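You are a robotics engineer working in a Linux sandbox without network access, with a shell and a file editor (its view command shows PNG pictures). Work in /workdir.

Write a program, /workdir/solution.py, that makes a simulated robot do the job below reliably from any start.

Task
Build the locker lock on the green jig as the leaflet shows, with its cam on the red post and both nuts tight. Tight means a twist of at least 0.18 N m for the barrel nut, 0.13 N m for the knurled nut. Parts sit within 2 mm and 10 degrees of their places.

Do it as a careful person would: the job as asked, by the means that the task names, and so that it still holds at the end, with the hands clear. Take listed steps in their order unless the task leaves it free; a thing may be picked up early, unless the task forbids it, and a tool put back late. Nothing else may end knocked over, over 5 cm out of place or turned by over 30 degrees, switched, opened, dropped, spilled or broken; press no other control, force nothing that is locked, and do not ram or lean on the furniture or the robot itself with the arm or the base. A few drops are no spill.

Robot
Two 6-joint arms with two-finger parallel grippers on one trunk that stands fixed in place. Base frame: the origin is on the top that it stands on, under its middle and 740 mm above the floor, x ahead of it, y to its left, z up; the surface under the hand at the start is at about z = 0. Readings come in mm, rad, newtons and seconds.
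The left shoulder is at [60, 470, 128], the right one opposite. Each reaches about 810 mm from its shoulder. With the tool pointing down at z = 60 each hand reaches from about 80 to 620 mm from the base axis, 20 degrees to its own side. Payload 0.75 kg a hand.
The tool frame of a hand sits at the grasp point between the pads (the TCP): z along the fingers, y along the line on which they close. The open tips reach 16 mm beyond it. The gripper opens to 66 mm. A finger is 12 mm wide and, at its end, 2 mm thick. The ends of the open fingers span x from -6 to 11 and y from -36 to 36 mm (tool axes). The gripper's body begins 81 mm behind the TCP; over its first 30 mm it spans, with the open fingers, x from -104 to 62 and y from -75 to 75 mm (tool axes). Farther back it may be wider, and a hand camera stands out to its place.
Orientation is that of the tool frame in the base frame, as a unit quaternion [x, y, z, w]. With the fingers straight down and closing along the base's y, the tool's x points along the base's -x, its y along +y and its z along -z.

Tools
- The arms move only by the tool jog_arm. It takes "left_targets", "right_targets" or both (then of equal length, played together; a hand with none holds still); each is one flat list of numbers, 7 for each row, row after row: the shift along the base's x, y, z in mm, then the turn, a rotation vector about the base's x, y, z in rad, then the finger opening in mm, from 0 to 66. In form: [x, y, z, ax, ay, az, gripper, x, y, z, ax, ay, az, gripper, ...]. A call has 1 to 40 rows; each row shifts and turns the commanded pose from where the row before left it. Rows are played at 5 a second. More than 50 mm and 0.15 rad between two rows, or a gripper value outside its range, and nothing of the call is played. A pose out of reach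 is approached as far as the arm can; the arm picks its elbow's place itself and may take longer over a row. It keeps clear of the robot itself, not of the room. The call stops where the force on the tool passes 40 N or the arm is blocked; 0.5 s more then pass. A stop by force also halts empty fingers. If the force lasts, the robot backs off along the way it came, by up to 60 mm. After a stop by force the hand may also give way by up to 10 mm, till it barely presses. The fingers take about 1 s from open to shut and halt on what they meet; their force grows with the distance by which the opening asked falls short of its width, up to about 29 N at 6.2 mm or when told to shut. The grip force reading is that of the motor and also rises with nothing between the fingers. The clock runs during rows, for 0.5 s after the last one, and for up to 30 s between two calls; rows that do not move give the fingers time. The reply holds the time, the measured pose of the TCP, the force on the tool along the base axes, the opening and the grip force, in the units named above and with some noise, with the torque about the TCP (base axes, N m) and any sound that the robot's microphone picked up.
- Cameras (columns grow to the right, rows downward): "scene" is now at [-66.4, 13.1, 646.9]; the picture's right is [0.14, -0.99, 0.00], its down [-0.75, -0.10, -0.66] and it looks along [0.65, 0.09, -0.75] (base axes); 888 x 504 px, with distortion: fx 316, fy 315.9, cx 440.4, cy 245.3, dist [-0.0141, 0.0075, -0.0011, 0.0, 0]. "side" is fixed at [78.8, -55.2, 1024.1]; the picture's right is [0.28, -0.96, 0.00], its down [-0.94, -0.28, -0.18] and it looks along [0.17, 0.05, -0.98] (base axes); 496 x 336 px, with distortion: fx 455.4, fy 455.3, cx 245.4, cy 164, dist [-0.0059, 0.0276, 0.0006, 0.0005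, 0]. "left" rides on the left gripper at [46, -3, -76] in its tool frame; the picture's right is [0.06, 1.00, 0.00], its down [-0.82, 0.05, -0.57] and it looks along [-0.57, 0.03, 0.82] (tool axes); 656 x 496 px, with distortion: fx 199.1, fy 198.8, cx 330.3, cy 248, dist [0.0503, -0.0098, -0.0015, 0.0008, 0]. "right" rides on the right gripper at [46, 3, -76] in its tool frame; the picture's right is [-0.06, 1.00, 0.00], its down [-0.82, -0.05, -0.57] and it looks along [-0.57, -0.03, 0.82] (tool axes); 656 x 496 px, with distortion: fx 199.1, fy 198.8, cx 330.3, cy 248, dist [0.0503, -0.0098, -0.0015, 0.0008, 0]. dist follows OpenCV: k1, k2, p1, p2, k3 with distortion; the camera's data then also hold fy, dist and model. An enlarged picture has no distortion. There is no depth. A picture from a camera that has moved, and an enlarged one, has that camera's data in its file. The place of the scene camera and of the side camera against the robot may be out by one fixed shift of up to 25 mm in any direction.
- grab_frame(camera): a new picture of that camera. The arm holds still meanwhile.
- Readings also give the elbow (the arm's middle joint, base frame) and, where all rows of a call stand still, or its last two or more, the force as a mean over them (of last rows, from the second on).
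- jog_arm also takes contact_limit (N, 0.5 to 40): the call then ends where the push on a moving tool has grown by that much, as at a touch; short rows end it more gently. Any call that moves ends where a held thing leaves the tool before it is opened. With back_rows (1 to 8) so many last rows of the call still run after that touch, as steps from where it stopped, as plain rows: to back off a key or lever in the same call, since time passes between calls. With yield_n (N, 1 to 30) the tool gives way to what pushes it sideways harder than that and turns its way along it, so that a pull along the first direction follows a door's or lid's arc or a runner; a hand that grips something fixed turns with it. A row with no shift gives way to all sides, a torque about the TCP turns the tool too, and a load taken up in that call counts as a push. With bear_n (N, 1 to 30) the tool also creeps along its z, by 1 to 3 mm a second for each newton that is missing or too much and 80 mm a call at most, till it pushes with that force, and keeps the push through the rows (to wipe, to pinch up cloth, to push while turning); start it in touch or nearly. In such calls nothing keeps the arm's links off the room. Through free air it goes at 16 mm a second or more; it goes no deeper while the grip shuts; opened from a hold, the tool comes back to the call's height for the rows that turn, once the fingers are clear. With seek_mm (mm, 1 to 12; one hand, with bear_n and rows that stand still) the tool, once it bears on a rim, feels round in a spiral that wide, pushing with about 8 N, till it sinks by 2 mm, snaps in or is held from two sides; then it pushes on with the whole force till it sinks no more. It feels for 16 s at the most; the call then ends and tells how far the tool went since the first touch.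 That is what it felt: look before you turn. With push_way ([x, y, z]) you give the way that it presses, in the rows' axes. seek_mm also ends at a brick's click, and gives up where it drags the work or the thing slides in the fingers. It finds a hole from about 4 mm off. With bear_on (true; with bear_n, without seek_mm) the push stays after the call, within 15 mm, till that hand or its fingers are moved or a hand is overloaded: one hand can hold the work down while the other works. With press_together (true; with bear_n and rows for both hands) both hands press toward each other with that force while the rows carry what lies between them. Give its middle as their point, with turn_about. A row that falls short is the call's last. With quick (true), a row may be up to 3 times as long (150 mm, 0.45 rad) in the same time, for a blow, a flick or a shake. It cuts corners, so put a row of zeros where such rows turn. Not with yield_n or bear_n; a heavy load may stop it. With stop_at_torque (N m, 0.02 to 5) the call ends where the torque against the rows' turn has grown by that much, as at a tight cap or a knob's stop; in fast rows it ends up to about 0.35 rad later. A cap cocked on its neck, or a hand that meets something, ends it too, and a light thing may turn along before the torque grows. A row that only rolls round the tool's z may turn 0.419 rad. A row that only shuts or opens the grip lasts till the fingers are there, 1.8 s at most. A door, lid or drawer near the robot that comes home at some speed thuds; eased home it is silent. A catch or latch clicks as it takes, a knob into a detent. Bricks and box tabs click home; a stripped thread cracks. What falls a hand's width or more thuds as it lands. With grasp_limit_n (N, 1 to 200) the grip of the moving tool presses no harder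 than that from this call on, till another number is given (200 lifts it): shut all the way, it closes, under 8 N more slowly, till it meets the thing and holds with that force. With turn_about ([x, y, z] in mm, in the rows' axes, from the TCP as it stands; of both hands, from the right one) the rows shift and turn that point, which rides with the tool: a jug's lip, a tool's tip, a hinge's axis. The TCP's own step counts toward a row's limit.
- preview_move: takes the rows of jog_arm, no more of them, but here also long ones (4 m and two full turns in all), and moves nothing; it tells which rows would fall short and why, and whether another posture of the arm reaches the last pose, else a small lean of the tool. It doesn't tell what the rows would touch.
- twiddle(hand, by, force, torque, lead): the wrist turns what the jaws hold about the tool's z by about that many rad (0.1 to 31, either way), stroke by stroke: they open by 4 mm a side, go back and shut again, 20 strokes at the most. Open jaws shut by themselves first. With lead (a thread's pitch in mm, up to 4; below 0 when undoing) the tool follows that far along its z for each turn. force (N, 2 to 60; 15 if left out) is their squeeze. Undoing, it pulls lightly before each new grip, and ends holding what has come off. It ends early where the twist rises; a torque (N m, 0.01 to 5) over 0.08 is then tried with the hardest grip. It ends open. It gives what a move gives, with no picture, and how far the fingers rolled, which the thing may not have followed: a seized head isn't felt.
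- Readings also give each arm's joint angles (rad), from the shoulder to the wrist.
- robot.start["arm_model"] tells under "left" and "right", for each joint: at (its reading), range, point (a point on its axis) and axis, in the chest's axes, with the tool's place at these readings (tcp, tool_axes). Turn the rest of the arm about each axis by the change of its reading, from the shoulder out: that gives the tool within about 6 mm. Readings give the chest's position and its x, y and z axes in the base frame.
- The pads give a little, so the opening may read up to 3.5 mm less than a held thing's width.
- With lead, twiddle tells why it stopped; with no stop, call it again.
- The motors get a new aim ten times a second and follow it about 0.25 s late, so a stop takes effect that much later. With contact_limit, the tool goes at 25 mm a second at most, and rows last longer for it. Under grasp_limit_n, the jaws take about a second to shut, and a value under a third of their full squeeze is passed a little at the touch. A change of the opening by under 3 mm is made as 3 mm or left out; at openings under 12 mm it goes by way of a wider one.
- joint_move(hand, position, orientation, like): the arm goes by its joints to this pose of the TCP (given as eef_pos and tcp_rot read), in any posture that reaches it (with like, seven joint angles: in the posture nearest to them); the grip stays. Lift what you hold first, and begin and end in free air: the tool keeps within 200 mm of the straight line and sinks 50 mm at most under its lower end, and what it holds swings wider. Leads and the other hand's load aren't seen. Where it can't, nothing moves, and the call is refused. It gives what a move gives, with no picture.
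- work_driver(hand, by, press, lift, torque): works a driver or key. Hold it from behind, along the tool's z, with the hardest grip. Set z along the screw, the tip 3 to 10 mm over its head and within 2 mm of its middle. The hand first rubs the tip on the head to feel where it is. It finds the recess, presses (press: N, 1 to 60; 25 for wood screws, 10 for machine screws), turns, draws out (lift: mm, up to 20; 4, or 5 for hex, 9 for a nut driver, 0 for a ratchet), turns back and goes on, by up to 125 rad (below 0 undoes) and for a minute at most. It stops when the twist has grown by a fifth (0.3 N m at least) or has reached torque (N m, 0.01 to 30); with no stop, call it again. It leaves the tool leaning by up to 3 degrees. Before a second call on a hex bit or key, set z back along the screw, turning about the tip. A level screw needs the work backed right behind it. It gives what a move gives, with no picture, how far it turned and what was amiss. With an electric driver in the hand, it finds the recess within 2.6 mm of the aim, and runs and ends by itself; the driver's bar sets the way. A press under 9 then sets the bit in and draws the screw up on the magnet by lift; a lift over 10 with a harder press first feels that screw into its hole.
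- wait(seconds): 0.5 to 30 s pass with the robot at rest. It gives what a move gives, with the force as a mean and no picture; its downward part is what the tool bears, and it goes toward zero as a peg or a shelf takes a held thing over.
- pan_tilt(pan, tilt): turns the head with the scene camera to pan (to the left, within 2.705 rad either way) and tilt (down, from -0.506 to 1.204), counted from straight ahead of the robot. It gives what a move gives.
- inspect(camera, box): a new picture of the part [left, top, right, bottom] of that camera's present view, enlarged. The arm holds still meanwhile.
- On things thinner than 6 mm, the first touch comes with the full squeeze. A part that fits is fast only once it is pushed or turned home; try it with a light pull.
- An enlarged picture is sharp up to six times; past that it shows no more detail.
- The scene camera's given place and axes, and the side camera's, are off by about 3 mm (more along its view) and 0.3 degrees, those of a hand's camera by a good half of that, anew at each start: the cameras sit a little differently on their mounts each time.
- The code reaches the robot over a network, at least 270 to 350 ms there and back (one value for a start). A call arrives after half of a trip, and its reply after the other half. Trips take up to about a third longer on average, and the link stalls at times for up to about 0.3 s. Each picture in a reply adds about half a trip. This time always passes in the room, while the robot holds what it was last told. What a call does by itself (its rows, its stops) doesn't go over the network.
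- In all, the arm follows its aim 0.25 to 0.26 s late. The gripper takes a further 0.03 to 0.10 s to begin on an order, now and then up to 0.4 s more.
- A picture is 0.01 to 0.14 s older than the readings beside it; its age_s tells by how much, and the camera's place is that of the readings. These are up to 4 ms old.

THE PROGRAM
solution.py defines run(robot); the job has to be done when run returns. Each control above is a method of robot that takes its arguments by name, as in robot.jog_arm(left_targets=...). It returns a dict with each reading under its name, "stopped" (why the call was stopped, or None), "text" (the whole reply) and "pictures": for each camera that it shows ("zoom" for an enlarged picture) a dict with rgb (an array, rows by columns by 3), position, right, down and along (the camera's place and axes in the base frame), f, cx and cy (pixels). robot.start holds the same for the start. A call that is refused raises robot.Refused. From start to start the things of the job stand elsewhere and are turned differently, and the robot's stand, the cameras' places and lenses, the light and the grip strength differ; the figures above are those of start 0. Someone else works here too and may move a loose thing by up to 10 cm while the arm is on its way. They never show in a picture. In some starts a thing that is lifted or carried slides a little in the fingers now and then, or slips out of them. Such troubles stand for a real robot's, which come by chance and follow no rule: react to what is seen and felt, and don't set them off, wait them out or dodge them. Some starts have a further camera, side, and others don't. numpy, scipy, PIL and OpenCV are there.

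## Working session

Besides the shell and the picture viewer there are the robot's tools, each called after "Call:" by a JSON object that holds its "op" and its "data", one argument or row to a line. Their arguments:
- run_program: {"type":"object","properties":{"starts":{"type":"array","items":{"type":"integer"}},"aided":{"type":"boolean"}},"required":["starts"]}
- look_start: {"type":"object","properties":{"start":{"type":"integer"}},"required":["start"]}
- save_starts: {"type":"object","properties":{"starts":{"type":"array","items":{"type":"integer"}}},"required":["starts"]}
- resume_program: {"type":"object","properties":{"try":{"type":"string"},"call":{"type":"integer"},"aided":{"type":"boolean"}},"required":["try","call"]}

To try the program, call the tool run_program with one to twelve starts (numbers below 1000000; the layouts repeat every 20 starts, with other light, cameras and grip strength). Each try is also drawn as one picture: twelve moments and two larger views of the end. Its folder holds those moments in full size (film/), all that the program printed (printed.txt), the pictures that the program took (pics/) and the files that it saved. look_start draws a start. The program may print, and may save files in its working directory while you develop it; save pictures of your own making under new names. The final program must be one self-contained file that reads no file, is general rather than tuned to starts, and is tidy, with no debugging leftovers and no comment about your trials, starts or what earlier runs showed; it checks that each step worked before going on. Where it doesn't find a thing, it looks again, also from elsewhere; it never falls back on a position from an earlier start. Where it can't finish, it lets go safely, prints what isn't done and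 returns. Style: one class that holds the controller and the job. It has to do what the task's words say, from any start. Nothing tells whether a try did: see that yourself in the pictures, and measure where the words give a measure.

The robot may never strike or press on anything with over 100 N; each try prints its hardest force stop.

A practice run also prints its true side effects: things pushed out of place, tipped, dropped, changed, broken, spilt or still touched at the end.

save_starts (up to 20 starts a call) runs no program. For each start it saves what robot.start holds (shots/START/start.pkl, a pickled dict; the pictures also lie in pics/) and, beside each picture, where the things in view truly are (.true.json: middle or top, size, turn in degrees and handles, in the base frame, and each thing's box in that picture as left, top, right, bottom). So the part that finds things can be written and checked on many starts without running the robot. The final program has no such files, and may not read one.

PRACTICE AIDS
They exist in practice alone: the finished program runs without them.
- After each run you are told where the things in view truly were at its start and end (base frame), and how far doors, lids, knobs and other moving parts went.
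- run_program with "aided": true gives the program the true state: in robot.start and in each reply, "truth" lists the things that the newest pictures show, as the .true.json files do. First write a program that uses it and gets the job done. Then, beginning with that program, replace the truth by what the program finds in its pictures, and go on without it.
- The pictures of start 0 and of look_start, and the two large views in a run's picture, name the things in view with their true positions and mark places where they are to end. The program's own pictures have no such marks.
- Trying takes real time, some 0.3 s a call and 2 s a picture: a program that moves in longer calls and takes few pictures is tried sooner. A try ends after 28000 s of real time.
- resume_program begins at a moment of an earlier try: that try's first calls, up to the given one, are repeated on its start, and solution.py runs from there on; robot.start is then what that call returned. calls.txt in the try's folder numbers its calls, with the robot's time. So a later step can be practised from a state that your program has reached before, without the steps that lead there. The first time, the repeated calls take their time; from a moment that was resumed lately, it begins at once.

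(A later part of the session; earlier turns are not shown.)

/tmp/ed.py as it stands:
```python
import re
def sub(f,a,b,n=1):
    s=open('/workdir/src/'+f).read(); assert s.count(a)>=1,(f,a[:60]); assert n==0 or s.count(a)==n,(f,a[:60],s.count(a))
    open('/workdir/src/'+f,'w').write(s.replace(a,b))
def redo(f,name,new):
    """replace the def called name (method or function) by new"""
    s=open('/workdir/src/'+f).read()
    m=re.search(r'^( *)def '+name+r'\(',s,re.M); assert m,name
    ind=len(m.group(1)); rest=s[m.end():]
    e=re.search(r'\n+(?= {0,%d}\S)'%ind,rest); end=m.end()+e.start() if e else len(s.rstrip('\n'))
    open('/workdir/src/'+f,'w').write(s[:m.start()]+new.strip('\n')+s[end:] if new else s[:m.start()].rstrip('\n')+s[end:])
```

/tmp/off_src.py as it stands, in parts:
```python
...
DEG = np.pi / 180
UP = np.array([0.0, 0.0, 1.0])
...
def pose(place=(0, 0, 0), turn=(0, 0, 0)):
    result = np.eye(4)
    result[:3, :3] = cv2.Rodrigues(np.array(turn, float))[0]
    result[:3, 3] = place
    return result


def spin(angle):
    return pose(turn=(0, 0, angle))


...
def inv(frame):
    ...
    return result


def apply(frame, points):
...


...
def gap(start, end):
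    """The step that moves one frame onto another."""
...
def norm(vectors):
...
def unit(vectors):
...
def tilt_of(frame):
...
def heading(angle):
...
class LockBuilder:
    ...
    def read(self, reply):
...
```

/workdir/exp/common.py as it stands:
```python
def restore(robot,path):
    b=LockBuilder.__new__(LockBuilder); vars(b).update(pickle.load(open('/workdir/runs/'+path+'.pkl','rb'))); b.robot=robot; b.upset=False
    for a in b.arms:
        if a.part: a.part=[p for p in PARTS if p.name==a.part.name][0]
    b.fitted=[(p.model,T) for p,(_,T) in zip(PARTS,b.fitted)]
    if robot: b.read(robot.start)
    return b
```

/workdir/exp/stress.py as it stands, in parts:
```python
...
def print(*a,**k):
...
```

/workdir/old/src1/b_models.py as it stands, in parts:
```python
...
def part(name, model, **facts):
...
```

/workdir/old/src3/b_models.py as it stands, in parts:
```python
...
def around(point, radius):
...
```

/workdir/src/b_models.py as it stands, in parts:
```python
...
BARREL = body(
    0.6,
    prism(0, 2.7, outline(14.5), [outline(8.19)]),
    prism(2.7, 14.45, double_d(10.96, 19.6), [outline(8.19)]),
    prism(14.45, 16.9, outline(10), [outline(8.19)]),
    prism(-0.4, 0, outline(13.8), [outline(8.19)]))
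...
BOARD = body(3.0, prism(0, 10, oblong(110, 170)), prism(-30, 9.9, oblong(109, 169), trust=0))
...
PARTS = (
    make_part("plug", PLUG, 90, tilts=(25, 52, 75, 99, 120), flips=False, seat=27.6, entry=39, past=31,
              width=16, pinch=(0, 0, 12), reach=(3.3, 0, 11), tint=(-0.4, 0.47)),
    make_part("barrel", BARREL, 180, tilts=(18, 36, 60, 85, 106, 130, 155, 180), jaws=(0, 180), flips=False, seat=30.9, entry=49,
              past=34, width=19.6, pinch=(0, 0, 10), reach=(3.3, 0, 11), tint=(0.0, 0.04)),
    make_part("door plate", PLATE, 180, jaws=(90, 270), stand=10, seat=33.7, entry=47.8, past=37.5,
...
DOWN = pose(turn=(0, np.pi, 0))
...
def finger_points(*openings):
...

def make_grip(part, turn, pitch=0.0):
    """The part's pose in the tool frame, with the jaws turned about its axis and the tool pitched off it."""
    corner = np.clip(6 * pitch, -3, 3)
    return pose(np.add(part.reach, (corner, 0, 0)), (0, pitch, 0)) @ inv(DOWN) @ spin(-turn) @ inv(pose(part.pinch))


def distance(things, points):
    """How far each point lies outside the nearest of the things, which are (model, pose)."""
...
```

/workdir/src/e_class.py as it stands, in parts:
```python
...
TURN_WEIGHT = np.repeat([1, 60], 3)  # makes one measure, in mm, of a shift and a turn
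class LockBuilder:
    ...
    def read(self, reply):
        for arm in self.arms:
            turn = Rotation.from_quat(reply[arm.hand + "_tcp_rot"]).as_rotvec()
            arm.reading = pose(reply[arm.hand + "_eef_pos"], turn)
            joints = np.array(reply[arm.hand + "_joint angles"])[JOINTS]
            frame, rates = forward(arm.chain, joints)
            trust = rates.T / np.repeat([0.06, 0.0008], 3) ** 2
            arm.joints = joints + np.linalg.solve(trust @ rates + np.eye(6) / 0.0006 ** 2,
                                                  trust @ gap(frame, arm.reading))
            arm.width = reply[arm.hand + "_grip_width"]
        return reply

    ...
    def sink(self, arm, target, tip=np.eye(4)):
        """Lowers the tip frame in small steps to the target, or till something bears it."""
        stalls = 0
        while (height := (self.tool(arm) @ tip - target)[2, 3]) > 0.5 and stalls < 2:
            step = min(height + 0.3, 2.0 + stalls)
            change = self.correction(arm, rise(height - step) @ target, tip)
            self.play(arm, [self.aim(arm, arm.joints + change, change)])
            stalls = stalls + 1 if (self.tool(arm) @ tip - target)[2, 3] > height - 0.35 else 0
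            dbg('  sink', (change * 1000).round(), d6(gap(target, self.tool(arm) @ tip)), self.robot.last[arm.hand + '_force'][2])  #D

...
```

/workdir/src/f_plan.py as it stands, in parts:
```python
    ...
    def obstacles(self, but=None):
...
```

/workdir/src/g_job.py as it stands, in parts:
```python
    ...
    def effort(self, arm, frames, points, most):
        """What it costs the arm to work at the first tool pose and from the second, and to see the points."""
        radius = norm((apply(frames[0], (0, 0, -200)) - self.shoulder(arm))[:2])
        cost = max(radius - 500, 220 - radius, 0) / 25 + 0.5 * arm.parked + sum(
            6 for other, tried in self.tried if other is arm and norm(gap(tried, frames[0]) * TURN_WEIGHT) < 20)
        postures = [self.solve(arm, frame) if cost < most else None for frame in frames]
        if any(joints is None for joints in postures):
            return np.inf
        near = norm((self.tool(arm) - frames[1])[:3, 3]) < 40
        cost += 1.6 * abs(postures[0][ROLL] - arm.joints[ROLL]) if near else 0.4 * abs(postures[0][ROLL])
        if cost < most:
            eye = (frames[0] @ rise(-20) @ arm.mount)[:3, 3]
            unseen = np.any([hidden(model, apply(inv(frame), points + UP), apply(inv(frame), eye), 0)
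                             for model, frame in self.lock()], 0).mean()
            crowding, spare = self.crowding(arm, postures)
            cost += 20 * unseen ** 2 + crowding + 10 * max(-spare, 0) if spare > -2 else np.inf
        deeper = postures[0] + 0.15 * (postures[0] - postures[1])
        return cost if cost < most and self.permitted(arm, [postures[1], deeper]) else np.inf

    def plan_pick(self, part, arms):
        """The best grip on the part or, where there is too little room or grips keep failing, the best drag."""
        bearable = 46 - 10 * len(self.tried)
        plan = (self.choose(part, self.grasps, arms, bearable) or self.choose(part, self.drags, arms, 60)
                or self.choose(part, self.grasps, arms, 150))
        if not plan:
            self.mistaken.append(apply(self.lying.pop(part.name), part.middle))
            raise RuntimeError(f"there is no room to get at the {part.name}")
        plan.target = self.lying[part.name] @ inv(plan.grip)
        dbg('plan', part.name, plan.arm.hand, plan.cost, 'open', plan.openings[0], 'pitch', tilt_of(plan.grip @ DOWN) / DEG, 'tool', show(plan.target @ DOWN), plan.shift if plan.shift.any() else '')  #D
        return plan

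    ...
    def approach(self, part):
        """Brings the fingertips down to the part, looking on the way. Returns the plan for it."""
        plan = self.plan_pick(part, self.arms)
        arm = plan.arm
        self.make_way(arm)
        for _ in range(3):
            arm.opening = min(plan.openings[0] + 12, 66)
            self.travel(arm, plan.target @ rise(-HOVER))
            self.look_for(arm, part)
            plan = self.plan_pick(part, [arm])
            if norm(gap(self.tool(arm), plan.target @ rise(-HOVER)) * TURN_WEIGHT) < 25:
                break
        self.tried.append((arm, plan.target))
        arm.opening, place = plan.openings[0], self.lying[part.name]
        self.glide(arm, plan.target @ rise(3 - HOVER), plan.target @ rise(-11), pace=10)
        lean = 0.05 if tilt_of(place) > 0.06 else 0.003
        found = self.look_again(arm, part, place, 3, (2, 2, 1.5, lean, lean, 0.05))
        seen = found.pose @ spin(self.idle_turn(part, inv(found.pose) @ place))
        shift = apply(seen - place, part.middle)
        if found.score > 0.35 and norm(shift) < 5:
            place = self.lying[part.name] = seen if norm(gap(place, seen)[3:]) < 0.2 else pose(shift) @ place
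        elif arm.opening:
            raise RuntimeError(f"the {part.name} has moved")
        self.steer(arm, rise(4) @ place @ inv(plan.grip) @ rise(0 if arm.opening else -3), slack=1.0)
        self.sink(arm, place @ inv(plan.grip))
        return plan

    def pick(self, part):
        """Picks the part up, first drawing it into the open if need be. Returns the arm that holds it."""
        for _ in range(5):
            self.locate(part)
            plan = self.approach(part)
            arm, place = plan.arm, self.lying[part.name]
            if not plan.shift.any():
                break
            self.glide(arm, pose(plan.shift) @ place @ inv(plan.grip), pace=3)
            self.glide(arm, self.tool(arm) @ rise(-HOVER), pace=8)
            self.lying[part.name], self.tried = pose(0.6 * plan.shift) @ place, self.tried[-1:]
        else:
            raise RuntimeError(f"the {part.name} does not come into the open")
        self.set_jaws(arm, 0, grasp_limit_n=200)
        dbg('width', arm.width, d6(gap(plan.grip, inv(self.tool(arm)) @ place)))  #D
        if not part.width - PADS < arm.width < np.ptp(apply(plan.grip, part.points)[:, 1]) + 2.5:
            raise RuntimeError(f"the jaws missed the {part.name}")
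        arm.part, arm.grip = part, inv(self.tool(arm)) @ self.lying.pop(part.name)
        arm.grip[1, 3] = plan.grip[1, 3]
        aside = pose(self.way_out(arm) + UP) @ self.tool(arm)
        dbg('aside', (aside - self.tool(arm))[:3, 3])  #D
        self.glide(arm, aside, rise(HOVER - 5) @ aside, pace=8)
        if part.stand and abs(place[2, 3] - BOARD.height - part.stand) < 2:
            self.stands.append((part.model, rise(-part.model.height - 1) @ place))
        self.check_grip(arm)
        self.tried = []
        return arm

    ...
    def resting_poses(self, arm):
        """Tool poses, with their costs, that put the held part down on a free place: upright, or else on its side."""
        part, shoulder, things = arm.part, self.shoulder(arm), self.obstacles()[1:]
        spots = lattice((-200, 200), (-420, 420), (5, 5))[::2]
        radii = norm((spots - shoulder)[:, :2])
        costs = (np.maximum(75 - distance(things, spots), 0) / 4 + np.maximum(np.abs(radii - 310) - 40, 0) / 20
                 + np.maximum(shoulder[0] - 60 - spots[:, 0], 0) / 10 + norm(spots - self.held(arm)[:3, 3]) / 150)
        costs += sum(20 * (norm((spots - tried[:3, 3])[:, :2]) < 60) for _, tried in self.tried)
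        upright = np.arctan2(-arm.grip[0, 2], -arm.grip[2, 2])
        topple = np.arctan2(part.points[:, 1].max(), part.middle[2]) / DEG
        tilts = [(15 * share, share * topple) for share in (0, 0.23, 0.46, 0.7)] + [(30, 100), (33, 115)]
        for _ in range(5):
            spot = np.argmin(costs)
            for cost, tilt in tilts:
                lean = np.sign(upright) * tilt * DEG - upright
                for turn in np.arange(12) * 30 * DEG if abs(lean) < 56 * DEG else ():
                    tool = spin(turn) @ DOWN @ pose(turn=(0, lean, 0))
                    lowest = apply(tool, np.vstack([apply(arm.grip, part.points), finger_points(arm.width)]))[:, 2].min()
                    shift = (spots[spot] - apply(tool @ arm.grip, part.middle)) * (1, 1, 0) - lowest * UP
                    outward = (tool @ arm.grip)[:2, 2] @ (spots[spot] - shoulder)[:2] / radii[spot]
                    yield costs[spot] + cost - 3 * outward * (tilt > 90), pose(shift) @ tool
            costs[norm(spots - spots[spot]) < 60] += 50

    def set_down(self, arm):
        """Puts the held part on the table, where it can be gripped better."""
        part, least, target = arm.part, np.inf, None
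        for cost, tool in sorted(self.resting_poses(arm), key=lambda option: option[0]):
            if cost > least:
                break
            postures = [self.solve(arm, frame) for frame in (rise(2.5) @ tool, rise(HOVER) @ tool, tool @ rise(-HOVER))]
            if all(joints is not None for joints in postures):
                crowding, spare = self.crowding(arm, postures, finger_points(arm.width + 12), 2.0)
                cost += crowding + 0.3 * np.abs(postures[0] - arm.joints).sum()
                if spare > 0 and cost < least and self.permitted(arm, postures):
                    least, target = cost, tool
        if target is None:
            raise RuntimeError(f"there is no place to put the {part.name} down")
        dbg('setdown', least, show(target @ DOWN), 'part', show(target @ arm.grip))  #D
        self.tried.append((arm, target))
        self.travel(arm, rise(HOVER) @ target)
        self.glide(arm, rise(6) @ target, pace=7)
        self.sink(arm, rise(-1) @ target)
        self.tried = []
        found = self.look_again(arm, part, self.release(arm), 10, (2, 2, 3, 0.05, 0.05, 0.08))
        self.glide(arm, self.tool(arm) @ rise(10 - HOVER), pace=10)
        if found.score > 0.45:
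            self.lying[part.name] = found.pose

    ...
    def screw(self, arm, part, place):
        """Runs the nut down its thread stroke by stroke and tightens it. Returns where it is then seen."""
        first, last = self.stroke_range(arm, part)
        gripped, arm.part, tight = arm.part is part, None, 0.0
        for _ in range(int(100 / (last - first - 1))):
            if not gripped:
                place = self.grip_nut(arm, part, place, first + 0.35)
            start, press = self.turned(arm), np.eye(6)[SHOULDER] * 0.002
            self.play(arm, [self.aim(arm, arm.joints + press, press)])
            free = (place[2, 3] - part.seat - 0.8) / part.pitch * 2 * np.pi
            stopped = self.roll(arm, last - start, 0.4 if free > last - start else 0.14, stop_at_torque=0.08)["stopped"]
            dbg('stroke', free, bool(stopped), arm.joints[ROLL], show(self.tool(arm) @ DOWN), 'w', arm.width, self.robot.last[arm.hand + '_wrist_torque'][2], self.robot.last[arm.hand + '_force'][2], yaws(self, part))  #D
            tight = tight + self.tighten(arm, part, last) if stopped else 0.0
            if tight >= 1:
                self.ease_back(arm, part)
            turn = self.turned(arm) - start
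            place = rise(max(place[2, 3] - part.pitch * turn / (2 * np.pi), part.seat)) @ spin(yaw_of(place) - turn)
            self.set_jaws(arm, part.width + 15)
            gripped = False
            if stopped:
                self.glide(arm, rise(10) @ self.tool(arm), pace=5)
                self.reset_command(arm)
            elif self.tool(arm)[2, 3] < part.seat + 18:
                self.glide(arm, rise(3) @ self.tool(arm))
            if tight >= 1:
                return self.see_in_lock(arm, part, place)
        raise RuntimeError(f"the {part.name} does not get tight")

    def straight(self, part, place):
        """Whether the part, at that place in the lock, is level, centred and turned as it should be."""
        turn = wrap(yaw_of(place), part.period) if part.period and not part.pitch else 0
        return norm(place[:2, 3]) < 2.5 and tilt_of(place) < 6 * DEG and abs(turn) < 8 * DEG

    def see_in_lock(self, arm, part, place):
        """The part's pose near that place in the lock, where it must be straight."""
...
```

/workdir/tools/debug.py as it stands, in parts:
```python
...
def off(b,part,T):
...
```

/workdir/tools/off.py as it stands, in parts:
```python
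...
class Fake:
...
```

```bash
cd /workdir; python - <<'E'
exec(open('tools/ed.py').read())
sub('g_job.py','''        gripped, arm.part, tight = arm.part is part, None, 0.0
''','''        gripped, arm.part, tight, idle = arm.part is part, None, 0.0, 0.0
''')
sub('g_job.py','''                return self.see_in_lock(arm, part, place)
        raise RuntimeError(f"the {part.name} does not get tight")
''','''                return self.see_in_lock(arm, part, place)
            idle = idle + turn if free < 0 and not stopped else 0.0
            if idle > 6 * np.pi:
                self.lying[part.name] = place @ part.flip
                raise RuntimeError(f"the {part.name} finds no thread and has to be turned over")
        raise RuntimeError(f"the {part.name} does not get tight")
''')
E
python tools/drags.py '02[456]*' | cut -c1-200
```

```text
024_start1/ 63 knurled nut at [-15. -25.   8.] lean 0 pull 0.00 stall 2.7 want [-30.  12.] got [0. 1.]
024_start1/ 77 knurled nut at [-16. -25.   9.] lean 0 pull 0.00 stall 1.45 want [-30.  12.] got [1. 0.]
024_start1/ 89 knurled nut at [-16. -24.   9.] lean 0 pull 0.00 stall 2.13 want [-30.  12.] got [-10.   4.]
024_start4/ 198 barrel at [-37. 303.   7.] lean 20 pull 0.00 stall 0.43 want [32.  0.] got [30. -1.]
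024_start4/ 402 barrel at [ -7. 302.   6.] lean 20 pull 0.13 stall -1.41 want [30. 12.] got [2. 1.]
024_start4/ 591 barrel at [ -6. 302.   6.] lean 20 pull -0.13 stall 0.38 want [30. 12.] got [2. 2.]
024_start4/ 709 barrel at [ -5. 303.   6.] lean 20 pull -0.13 stall -0.6 want [30. 12.] got [3. 2.]
025_start12 253 plug at [-62. -75.   9.] lean 20 pull 0.00 stall 5.25 want [ -0. -32.] got [ -1. -27.]
025_start12 313 plug at [ -63. -102.   10.] lean 0 pull 0.00 stall 1.06 want [-12. -30.] got [ -1. -23.]
025_start12 359 plug at [ -63. -125.   10.] lean 0 pull 0.00 stall 5.16 want [-12. -30.] got [ -8. -28.]
025_start12 386 plug at [ -72. -153.   10.] lean 0 pull 0.00 stall 5.0 want [ -8. -18.] got [ -6. -16.]
025_start14 69 knurled nut at [ 22. -21.   8.] lean 0 pull 0.00 stall 2.88 want [ 30. -12.] got [19. -6.]
025_start18 63 plug at [-58.  76.  10.] lean 0 pull 0.00 stall 4.89 want [23. 23.] got [-1.  4.]
025_start18 75 plug at [-58.  78.  10.] lean 0 pull 0.00 stall 4.88 want [ 0. 20.] got [-0. 11.]
025_start18 259 door plate at [-73. -19.   1.] lean 0 pull 0.00 stall 0.59 want [-14.  14.] got [-8. 11.]
025_start4/ 172 plug at [-69. 145.  11.] lean 0 pull 0.00 stall 3.61 want [-20.   0.] got [-6.  3.]
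025_start4/ 198 plug at [-76. 147.  11.] lean 0 pull 0.00 stall 3.01 want [-18.   8.] got [3. 3.]
025_start4/ 227 plug at [-74. 149.  11.] lean 0 pull 0.00 stall 3.84 want [-18.   8.] got [-6. 12.]
025_start4/ 448 barrel at [-65. 218.  17.] lean 0 pull 0.00 stall 0.05 want [-32.   0.] got [-29.  -0.]
025_start4/ 459 barrel at [-94. 217.  17.] lean 0 pull 0.00 stall 0.13 want [ 8. 18.] got ?
025_start5/ 116 plug at [39. 37. 18.] lean 0 pull 0.00 stall 4.05 want [30. 12.] got ?
025_start5/ 175 plug at [66. 43. 17.] lean 0 pull 0.00 stall 4.55 want [32.  0.] got [ 8. -1.]
025_start5/ 192 plug at [74. 43. 15.] lean 0 pull 0.00 stall 4.07 want [32.  0.] got [ 6. -0.]
025_start5/ 210 plug at [80. 42.  9.] lean 0 pull 0.00 stall 2.79 want [30. 12.] got [6. 1.]
025_start7/ 149 barrel at [25. -2. 21.] lean 0 pull 0.00 stall 3.98 want [ 12. -30.] got [  7. -17.]
025_start7/ 162 barrel at [ 33. -21.  25.] lean 0 pull 0.00 stall 0.75 want [ 23. -23.] got [ 19. -19.]
025_start7/ 174 barrel at [ 52. -40.  25.] lean 0 pull 0.00 stall 0.46 want [32.  0.] got [25.  1.]
025_start7/ 187 barrel at [ 77. -39.  19.] lean 0 pull 0.00 stall 10.36 want [20.  0.] got [13.  5.]
025_start7/ 207 barrel at [ 90. -34.  17.] lean 0 pull 0.00 stall 0.46 want [20.  0.] got ?
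026_start13 193 door plate at [-58.  40.   4.] lean 0 pull 0.00 stall -0.69 want [-32.   0.] got [-13.  -1.]
026_start13 214 door plate at [-71.  39.  -1.] lean 0 pull 0.00 stall 0.3 want [-14.  14.] got [-7.  9.]
026_start13 467 drive washer at [23.  4.  8.] lean 51 pull 0.78 stall 4.3 want [23. 23.] got ?
026_start13 519 drive washer at [23.  5.  8.] lean 51 pull 0.78 stall 3.97 want [23. 23.] got [-0. -0.]
026_start13 532 drive washer at [23.  4.  8.] lean 51 pull 0.78 stall 2.5 want [23. 23.] got [ 0. -3.]
026_start13 547 drive washer at [24.  1.  8.] lean 51 pull 0.78 stall 1.75 want [23. 23.] got ?
026_start25 432 drive washer at [31.  6.  8.] lean 37 pull 0.60 stall 3.31 want [23. 23.] got [-0. -2.]
026_start25 445 drive washer at [31.  5.  8.] lean 51 pull 0.72 stall 4.04 want [12. 30.] got [ 0. -0.]
026_start25 455 drive washer at [31.  4.  7.] lean 37 pull 0.56 stall 4.32 want [12. 30.] got [2. 7.]
026_start25 468 drive washer at [33. 12.  8.] lean 37 pull 0.60 stall 4.06 want [23. 23.] got [ 1. -1.]
026_start25 481 drive washer at [33. 11.  8.] lean 37 pull 0.60 stall 1.48 want [23. 23.] got [21. 23.]
026_start29 320 barrel at [25. 13. 11.] lean 20 pull 0.32 stall 8.8 want [ 30. -12.] got [-3. -0.]
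026_start29 380 barrel at [22. 17. 25.] lean 0 pull 0.00 stall -2.13 want [23. 23.] got [19. 21.]
026_start29 395 barrel at [41. 38. 25.] lean 0 pull 0.00 stall 0.17 want [23. 23.] got [0. 4.]
026_start34 68 knurled nut at [ 22. -21.   8.] lean 0 pull 0.00 stall 3.35 want [ 30. -12.] got [20. -7.]
026_start34 469 drive washer at [22. -9.  8.] lean 51 pull 0.72 stall 3.95 want [ 30. -12.] got [ 1. -0.]
026_start34 482 drive washer at [22. -9.  8.] lean 37 pull 0.56 stall 3.09 want [ 30. -12.] got ?
026_start34 534 drive washer at [22. -6.  8.] lean 51 pull 0.78 stall 3.8 want [ 23. -23.] got [ 0. -0.]
026_start34 551 drive washer at [23. -6.  9.] lean 51 pull 0.78 stall 3.49 want [ 23. -23.] got [0. 0.]
026_start34 564 drive washer at [22. -6.  8.] lean 51 pull 0.78 stall 4.04 want [ 23. -23.] got [ 0. -0.]
026_start35 118 plug at [ 30. -13.  19.] lean 20 pull 0.34 stall 3.14 want [ 23. -23.] got [-2. -1.]
026_start35 135 plug at [ 29. -15.  18.] lean 20 pull -0.00 stall 4.4 want [ 23. -23.] got ?
026_start36 473 cam at [  26. -172.   11.] lean 0 pull 0.00 stall 3.14 want [20.  0.] got [17.  4.]
026_start37 473 door plate at [34. 77. 10.] lean 0 pull 0.00 stall 0.46 want [20.  0.] got [12. -2.]
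```

```bash
cd /workdir; tools/g 024_start1 60 112 a | grep -v 'PREVIEW\|travel' | cut -c1-150 | head -50; ls runs/024_start1/o00[6-9]*
```

```text
[60] cand cam 0.144 0.55 1.0 off [12.4 -2.1 1.2] tilt 4/0 yaw 165/-106.0
[60] found cam 0.75 off [7.1 -0.9 -0.3] tilt 0/0 yaw -16/-106.0
[60] plan knurled nut right 1.83 open 0 pitch 0.0 tool [-11.6 -26.0 29.9] yaw -0.0 lean [-0. 0.] [-29.5 12.2 0.]
[62] glide 21 [1.69 1.4 1.1 0.3 -0.2 -0.1] [-0. -2. 2. 0. -0. -1.]
[63] look knurled nut 0.69 like 1.0 rest -1.2 [-14.7 -25.9 6.7] yaw -0.0 lean [-0. -0.] [0.1 0.1 -1.2] off [7.9 -0.8 -1.8] tilt 0/0 yaw -0/121.0
[63] plan knurled nut right 0.74 open 0 pitch 0.0 tool [-11.4 -25.9 28.6] yaw 0.0 lean [-0. -0.] [-29.5 12.2 0.]
[64] glide 4 [1.2 1.37 0.6 -0.0 -0.1 0.0] [-0. -2. 3. 0. -1. -1.]
[65] again knurled nut 0.47 [-15.0 -25.4 8.1] yaw 0.0 lean [0. -0.] [-0.2 0.5 1.3 0.0 0.0 0.]
[66] steer [2. 7. 0. 0. 3. 0.] [-1. -0. 1. 0. 0. 0.] [0.27 -0.5 -0.2 -0.6 0.0 0.1]
[67] sink [1. 4. 0. 0. -4. 0.] [-0.67 0.4 5.8 -0.5 0.0 0.1] 2.70
[68] sink [-2. 4. 0. 0. 0. 0.] [1.11 0.1 4.1 -0.6 0.0 -0.1] -0.10
[69] sink [2. 4. 0. 0. 0. 0.] [0.73 0.0 2.4 -0.8 0.1 -0.1] 1.10
[70] sink [1. -6. 18. 0. -26. 0.] [0.66 0.5 2.7 -0.0 -0.1 -0.2] -1.50
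[71] sink [1. 7. 0. 0. 0. 0.] [0.56 0.7 2.7 0.0 -0.1 -0.2] 1.60
[72] glide 11 [0.47 1.2 1.1 0.2 -0.1 -0.1] [-0. -2. 3. 1. -1. -1.]
[73] glide 6 [0.14 0.8 2.2 0.3 -0.0 -0.1] [-0. -2. 3. 0. -1. -2.]
[73] plan knurled nut right 0.04 open 35.8 pitch 0.0 tool [-32.7 -18.1 26.6] yaw -0.0 lean [0. -0.] 
[74] glide 1 [-0.38 -0.6 0.0 -0.1 -0.0 0.1] [-0. -2. 3. 0. -1. -1.]
[75] look knurled nut 0.72 like 1.0 rest -0.4 [-14.9 -24.8 7.5] yaw -0.0 lean [0.1 -0.] [17.8 -6.6 -0.5] off [7.8 -0.7 -1.] tilt 0/0 yaw -0/121.0
[75] plan knurled nut right 2.66 open 0 pitch 0.0 tool [-12.5 -22.4 29.4] yaw 45.0 lean [-0. -0.] [-29.5 12.2 0.]
[76] glide 8 [0.64 0.7 0.4 -0.0 0.0 0.2] [-0. -2. 4. 0. -1. -1.]
[77] look knurled nut 0.66 like 1.0 rest -0.8 [-15.4 -24.6 7.1] yaw -0.0 lean [0. 0.] [-0.5 0.1 -0.4] off [7.3 -0.5 -1.4] tilt 0/0 yaw -0/121.0
[77] plan knurled nut right 0.98 open 0 pitch 0.0 tool [-13.0 -22.3 29.0] yaw 45.0 lean [-0. -0.] [-29.5 12.2 0.]
[78] glide 4 [0.04 -1.2 0.6 0.2 0.0 -0.1] [0. -2. 3. 0. -1. -1.]
[79] again knurled nut 0.45 [-15.7 -24.7 9.2] yaw -0.0 lean [-0. 0.] [-0.3 -0.0 2.1 -0.0 -0.0 -0.0]
[80] steer [2. 5. 0. 0. -7. 0.] [2. 0. 0. -1. 3. 3.] [-0.92 -0.4 -0.2 0.1 0.1 -0.0]
[81] sink [-2. 4. 0. 0. -6. 0.] [0.3 0.3 4.14 0.2 0.0 -0.1] 3.30
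[82] sink [0. 4. 0. 0. 0. 0.] [1.62 -0.4 2.4 0.0 0.1 -0.2] 1.00
[83] sink [4. 4. 0. 0. -2. 0.] [1.7 -0.12 1.4 0.0 0.1 -0.1] 8.10
[84] sink [4. 4. 0. 0. 0. 0.] [1.72 -0.0 1.4 0.0 0.0 0.0] 4.10
[85] sink [4. 4. 0. 0. 0. 0.] [1.71 0.1 1.4 0.0 0.0 0.2] 4.60
[86] glide 12 [2.05 0.5 1.4 0.2 -0.0 -0.1] [0. -1. 4. 0. -1. -1.]
[87] glide 6 [1.21 1.4 1.8 0.3 -0.0 -0.2] [0. -1. 4. 0. -1. -1.]
[87] plan knurled nut right 1.22 open 35.8 pitch 0.0 tool [-33.4 -17.3 27.7] yaw -0.0 lean [-0. 0.] 
[88] glide 7 [-0.19 -0.5 0.2 0.1 -0.0 -0.1] [0. -1. 4. 0. -1. -1.]
[89] look knurled nut 0.74 like 1.0 rest -0.8 [-15.0 -24.2 7.1] yaw 0.0 lean [0.1 -0.] [18.3 -6.8 -2.1] off [8.6 -1.1 -1.4] tilt 0/0 yaw 0/121.0
[89] plan knurled nut right 0.20 open 0 pitch 0.0 tool [-11.7 -24.2 29.0] yaw -0.0 lean [-0. 0.] [-29.5 12.2 0.]
[90] glide 6 [-0.53 -0.2 -1.7 -0.1 0.0 0.2] [0. -1. 3. 0. -1. -1.]
[91] again knurled nut 0.48 [-15.7 -24.1 8.5] yaw 0.0 lean [0.1 -0.] [-0.6 0.1 1.4 -0. 0.0 0.]
[92] sink [0. 4. 0. 0. -3. 0.] [0.27 0.4 5.3 -0.0 -0.0 0.2] 2.10
[93] sink [0. 4. 0. 0. 0. 0.] [0.27 0.1 2.2 -0.3 0.0 0.1] 0.50
[94] sink [0. 4. 0. 0. 0. 0.] [0.26 0.2 2.1 -0.3 0.0 0.1] 6.10
[95] sink [0. 5. 0. 0. 0. 0.] [0.26 0.3 2.1 -0.3 0.0 0.1] 4.90
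[96] glide 11 [0.31 1.2 0.8 0.4 -0.1 0.0] [0. -1. 3. 0. -0. -1.]
[97] glide 6 [-0.93 -0.4 0.0 -0.0 -0.0 0.1] [-0. -1. 3. 0. 0. -1.]
[97] plan knurled nut right 0.04 open 35.8 pitch 0.0 tool [-33.4 -16.8 27.0] yaw 0.0 lean [0.1 -0.] 
[98] glide 1 [-0.64 -1.9 -1. -0.1 0.2 -0.1] [0. -1. 2. 0. 0. -1.]
[99] look knurled nut 0.71 like 1.0 rest -0.7 [-25.2 -20.5 7.2] yaw 0.0 lean [0.1 -0.] [8.2 -3.7 -1.2] off [7.5 -0.4 -1.3] tilt 0/0 yaw 0/118.0
[99] plan knurled nut right 11.58 open 35.8 pitch 0.0 tool [-25.1 -20.5 25.7] yaw 0.0 lean [0.1 -0.] 
[100] glide 4 [1.77 -0.8 -1.4 -0.0 -0.1 0.2] [0. -1. 2. 0. 1. -1.]
runs/024_start1/o0060_top.jpg
runs/024_start1/o0063_look.jpg
runs/024_start1/o0065_again.jpg
runs/024_start1/o0075_look.jpg
runs/024_start1/o0077_look.jpg
runs/024_start1/o0079_again.jpg
runs/024_start1/o0089_look.jpg
runs/024_start1/o0091_again.jpg
runs/024_start1/o0099_look.jpg
```

```bash
cd /workdir; python - <<'E'
exec(open('tools/ed.py').read())
redo('g_job.py','drags','''
    def clearings(self, part, place):
        """Shifts of the part, each with a cost that grows with what is in its way or would then hinder a grip."""
        things, points = self.obstacles(part), apply(place, part.points)
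        foot = np.r_[apply(place, part.middle)[:2], points[:, 2].min()]
        funnel = np.vstack([around(foot + up * UP, part.width / 2 + out, 16)
                            for up, out in ((11, 10), (20, 16), (30, 20), (45, 28), (95, 85))])
        shifts = np.vstack([around((0, 0, 0), length, 16) for length in (20, 32)])
        swept = points + 2 * UP + shifts[:, None, None] * np.linspace(0.2, 1, 5)[:, None, None]
        costs = (np.maximum(10 - distance(things, funnel + shifts[:, None]), 0).sum(1) / 15
                 + 3 * np.maximum(-distance(things, swept), 0).max((1, 2)))
        return sorted(zip(costs, shifts), key=lambda option: option[0])

    def drags(self, part, place):
        """The ways to move the part into the open with the shut fingertips: behind it, in its hole or on its top."""
        points, middle, clearings = apply(place, part.points), apply(place, part.middle), self.clearings(part, place)
        leans = [np.zeros(3), *(lean for angle in (0.35, 0.65, 0.9) for lean in around((0, 0, 0), angle))]
        fingers = finger_points(0)[::3]
        for (cost, shift), lean, quarter in product(clearings[:16], leans, range(4)):
            tool = tips_at(middle - UP / 2, lean, np.arctan2(-shift[0], shift[1]) + quarter * np.pi / 2)
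            backs = np.outer(np.arange(4, part.size + 30, 1.5), -unit(shift))
            clear = distance([(part.model, place)], apply(tool, fingers) + backs[:, None]).min(1) > 1.5
            yield Record(cost=cost + 6 * norm(lean) + 3 * (quarter % 2), shift=shift, openings=(0,),
                         grip=inv(pose(backs[np.argmax(clear)]) @ tool) @ place)
        hollow = part.model is BARREL and abs(place[2, 2]) > 0.6
        middle = apply(place, (0, 0, part.model.height * (place[2, 2] > 0))) if hollow else middle
        for spot in (middle, *around(middle, 0.35 * part.width, 6)):
            apart, aside = norm((points - spot)[:, :2]), norm(spot - middle)
            top = points[apart < apart.min() + 5, 2].max()
            spot = np.r_[spot[:2], max(top - 3 - 1.5 * (apart.min() > 5), points[:, 2].min() - 0.5)]
            for (cost, shift), lean, turn in product(clearings[:2], leans, np.arange(8) * np.pi / 4):
                cost += 8 * norm(lean) if apart.min() > 6 and not aside else 14 + 20 * norm(lean) + aside / 2
                yield Record(cost=cost, shift=shift, openings=(0,), grip=inv(tips_at(spot, lean, turn)) @ place)
''')
sub('b_models.py','''def make_grip(''','''def tips_at(spot, lean, turn):
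    """The tool's pose with the lowest edge of its shut fingertips at the spot."""
    tool = pose(spot, lean) @ spin(turn) @ DOWN
    return tool @ pose((-3.3 + np.clip(20 * tool[2, 0], -4, 4), 0, -16))


def make_grip(''')
sub('g_job.py','''sum(
            6 for other, tried in self.tried if other is arm and norm(gap(tried, frames[0]) * TURN_WEIGHT) < 20)''','''sum(
            6 for tried in self.tried if tried.arm is arm and norm(gap(tried.target, frames[0]) * TURN_WEIGHT) < 20)''')
sub('g_job.py','bearable = 46 - 10 * len(self.tried)','bearable = 46 + sum(3 if tried.shift.any() else -10 for tried in self.tried)')
sub('g_job.py','self.tried.append((arm, plan.target))','self.tried.append(plan)')
sub('g_job.py','''            self.lying[part.name], self.tried = pose(0.6 * plan.shift) @ place, self.tried[-1:]
''','''            self.lying[part.name] = pose(0.6 * plan.shift) @ place
            self.tried = [tried for tried in self.tried if tried.shift.any()]
''')
sub('g_job.py','sum(20 * (norm((spots - tried[:3, 3])[:, :2]) < 60) for _, tried in self.tried)','sum(20 * (norm((spots - tried.target[:3, 3])[:, :2]) < 60) for tried in self.tried)')
sub('g_job.py','self.tried.append((arm, target))','self.tried.append(Record(arm=arm, target=target, shift=np.zeros(3)))')
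sub('e_class.py','''            arm.width = reply[arm.hand + "_grip_width"]
''','''            arm.width, arm.force = reply[arm.hand + "_grip_width"], reply[arm.hand + "_force"]
''')
sub('e_class.py','''            stalls = stalls + 1 if (self.tool(arm) @ tip - target)[2, 3] > height - 0.35 else 0
''','''            stalls = (stalls + 1) * ((self.tool(arm) @ tip - target)[2, 3] > height - 0.35) + 2 * (arm.force[2] > 15)
''')
E
cat tools/drags.py | head -30; cat tools/cases.py | head -50
```

```text
import re,glob,sys,numpy as np
np.set_printoptions(suppress=True,precision=0,linewidth=200)
def V(s): return np.array(s.split(),float)
for f in sorted(glob.glob(f'/workdir/runs/{sys.argv[1]}/debug.txt')):
    plan=None; start=None; sink=None; n=0
    for l in open(f):
        m=re.match(r'\[(\d+)\] plan (.*) (left|right) ([\d.]+) open 0 pitch \S+ tool \[(.*?)\] yaw (\S+) lean \[(.*?)\] \[(.*?)\]',l)
        if m and sink is None: plan=m; continue
        if ' plan ' in l and sink is None: plan=None
        m=re.match(r'\[(\d+)\] (look|again) (.*?) ([\d.]+) .*?\[(.*?)\] yaw',l)
        if m and plan:
            if sink is None: start=V(m[5])
            else:
                s=V(plan[8]); lean=np.radians(V(plan[7])); n+=1
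                if n<7: print(f[14:25],plan[1],plan[2],'at',start,'lean %.0f'%np.degrees(np.arcsin(min(1,np.hypot(*lean)))),'pull %.2f'%(lean@s[:2]/np.hypot(*s[:2])),'stall',sink,'want',s[:2],'got',(V(m[5])-start)[:2] if float(m[4])>.4 else '?')
                sink=None; plan=None
        m=re.match(r'\[\d+\]   sink \[.*?\] \[(.*?)\]',l)
        if m and plan: sink=V(m[1])[2]
"""exec after off.py: cases(pattern) yields logged look/again recognitions"""
import re
def cases(pattern,kinds='look|again'):
    for d in sorted(glob.glob('/workdir/runs/'+pattern)):
        run=os.path.basename(d); L=log(run); Z=zooms(run,L); b=None
        for l in open(d+'/debug.txt'):
            m=re.match(r'\[\d+\] DUMP (\S+)',l)
            if m: b=restore(None,run+'/'+m[1])
            m=re.match(r'\[(\d+)\] ('+kinds+r') ([a-z ]+) ([\d.]+) .*?\[(.*?)\] yaw (\S+) lean \[(.*?)\]',l)
            if not m or b is None: continue
            part=next(p for p in PARTS if p.name==m[3]); i=int(m[1])
            if m[2]=='look':
                while L[i-1][0]=='inspect' and L[i-1][1]['camera']==L[i][1].get('camera'): i-=1
            if i not in Z: continue
            lean=np.array(m[7].split(),float)*DEG; t=re.search(r' tilt (\d+)',l)
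            tilt=np.arcsin(min(1,norm(lean)))
            if t and int(t[1])>60: tilt=int(t[1])*DEG
            elif tilt>1: continue
            T=pose(np.array(m[5].split(),float),np.cross(UP,unit(np.r_[lean,0]))*tilt)@spin(float(m[6])*DEG)
            v,arm=view_at(b,L,Z,i)
            yield Record(run=run,i=i,kind=m[2],part=part,score=float(m[4]),pose=T,view=v,arm=arm,b=b,wrong='WRONG' in l)
```

```bash
cd /workdir; cat > tools/t8.py <<'E'
exec(open('/workdir/tools/off.py').read())
import time
def case(state,k,middle,tilt=0,az=0,clear=True):
    b=restore(None,state); b.robot=Fake(); b.tried=[]; b.mistaken=[]; b.boards=[(BOARD,T) for _,T in b.boards[:2]]
    part=PARTS[k]
    if middle is not None:
        T=pose(turn=tilt*DEG*heading(az*DEG+np.pi/2)); P=apply(T,part.points)
        T[:3,3]=np.r_[np.array(middle[:2])-apply(T,part.middle)[:2],middle[2]-P[:,2].min()]; b.lying[part.name]=T
    for n in range(4):
        t=time.time()
        try: p=b.plan_pick(part,b.arms)
        except RuntimeError as e: print('   ',e); return
        m=apply(b.lying[part.name],part.middle); tip=apply(p.target,(3.3,0,16))
        print('   ' if n else state[:11],part.name,m.round(),p.arm.hand,'cost %.1f'%p.cost,'tip',(tip-m).round(),'lean',((p.target@DOWN)[:2,2]/DEG).round(),'shift',p.shift[:2].round(),'pitch %.0f'%(tilt_of(p.grip@DOWN)/DEG),'%.1fs'%(time.time()-t))
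        if not p.shift.any(): break
        b.tried.append(p); b.lying[part.name]=pose(.9*p.shift)@b.lying[part.name]
case('024_start1/plug',7,(-15,-25,8))
case('026_start34/plug',7,(22,-21,8))
case('024_start4/plug',1,None)
case('025_start12/plug',0,(-62,-75,0),99,90)
case('025_start12/plug',0,(-53,-20,0),99,90)
case('026_start35/plug',0,(30,-13,8),99,90)
case('026_start29/barrel',1,(25,17,8))
case('026_start34/drive_washer',5,(23,-6,8))
case('026_start25/drive_washer',5,(31,6,8))
case('026_start13/door_plate',2,(-66,40,0))
case('026_start13/large_washer',3,(-59,20,0))
case('026_start13/large_washer',3,(-30,10,8))
E
python tools/t8.py
```

```text
024_start1/ knurled nut [-15. -25.  12.] right cost 22.1 tip [ 0. -5. -1.] lean [ 0. 15.] shift [0. 0.] pitch 15 0.4s
026_start34 knurled nut [ 22. -21.  12.] right cost 14.1 tip [-19.   0.  -0.] lean [-0.  0.] shift [20.  0.] pitch 0 2.4s
    knurled nut [ 40. -21.  12.] right cost 0.0 tip [-2. -3. -2.] lean [-0. -0.] shift [0. 0.] pitch 0 0.1s
024_start4/ barrel [-35. 306.  14.] left cost 24.8 tip [ 2.  5. -2.] lean [-11. -18.] shift [0. 0.] pitch 50 0.5s
025_start12 plug [-62. -75.   8.] left cost 9.8 tip [ 3. 18.  1.] lean [20.  0.] shift [-12. -30.] pitch 98 4.3s
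    plug [ -73. -102.    8.] right cost 44.6 tip [ 0. -2. -4.] lean [-0. -1.] shift [0. 0.] pitch 100 0.3s
025_start12 plug [-53. -20.   8.] left cost 10.2 tip [ -4. -25.   1.] lean [20. -0.] shift [ 0. 32.] pitch 98 4.1s
    plug [-53.   9.   8.] left cost 7.1 tip [ -4. -29.   0.] lean [14. 14.] shift [ 0. 32.] pitch 85 4.3s
    plug [-53.  38.   8.] left cost 3.3 tip [  0. -25.  -0.] lean [-0.  0.] shift [ 0. 32.] pitch 99 4.4s
    plug [-53.  66.   8.] left cost 59.0 tip [ 2. -2. -3.] lean [-28.  -2.] shift [0. 0.] pitch 100 0.3s
026_start35 plug [ 30. -13.  16.] right cost 54.7 tip [-1. -1. -3.] lean [ 13. -21.] shift [0. 0.] pitch 120 0.3s
026_start29 barrel [25. 17. 17.] left cost 5.9 tip [-0. -0.  4.] lean [-0.  0.] shift [30. 12.] pitch 0 3.0s
    barrel [52. 28. 17.] left cost 6.2 tip [ 0.  0. -3.] lean [0. 0.] shift [0. 0.] pitch 0 0.2s
026_start34 drive washer [23. -6.  9.] right cost 50.8 tip [ 2. -5.  2.] lean [ 32. -32.] shift [ 23. -23.] pitch 52 4.8s
    drive washer [ 43. -26.   9.] right cost 25.2 tip [-3.  3. -1.] lean [ 19. -19.] shift [0. 0.] pitch 28 1.0s
026_start25 drive washer [31.  6.  9.] left cost 45.1 tip [0. 7. 0.] lean [25. 25.] shift [23. 23.] pitch 37 6.2s
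    drive washer [51. 26.  9.] left cost 12.1 tip [ 0.  0. -3.] lean [0. 0.] shift [0. 0.] pitch 0 0.7s
026_start13 door plate [-66.  40.   1.] left cost 2.6 tip [24. 59. -0.] lean [-0.  0.] shift [-12. -30.] pitch 0 2.4s
    door plate [-77.  13.   1.] right cost 9.0 tip [ 0.  0. -4.] lean [-0. -0.] shift [0. 0.] pitch 0 0.2s
026_start13 large washer [-59.  20.   1.] right cost 5.1 tip [ 0.  0. -3.] lean [-0.  0.] shift [0. 0.] pitch 0 0.2s
026_start13 large washer [-30.  10.   9.] right cost 21.4 tip [ 4.  0. -1.] lean [-27.   0.] shift [0. 0.] pitch 28 0.7s
```

```bash
cd /workdir; python tools/build.py; python tools/replay.py '026_start37'; python tools/replay.py '024_start1'
```

```text
1907 lines
END: KeyboardInterrupt: smoke ok
026_start37
   j80 l97 s71 s82 s73 s80 s72 s85 s74 s86 s73 s87 s68 s89 s72 s77 s73 s85 s69 s86 s73 s87 l97 b88 b80 b52 f90 f86 f71 f86 f81 f77 f70! f91
   j80 l97 s71 s82 s73 s80 s72 s85 s74 s86 s73 s87 s68 s89 s72 s77 s73 s85 s69 s86 s73 s87 l97 b88 b80 b52 f90 f86 f71 f86 f81 f77 f62 f91
024_start1
   j66 l77 s73 s76 s78 s75 s76 s75 s78 s78 s75 s77 l77 b79 b80 b45 f69 f80 f91 f74 f75 f69 f52 f75
   j66 l77 s73 s92 s76 s85 s78 s94 s75 s92 s76 s96 s75 s60 s78 s89 s79 s95 s75 s94 s77 s95 l77 b79 b80 b29 f71 f80 f91 f74 f75 f69 f75 f71
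```

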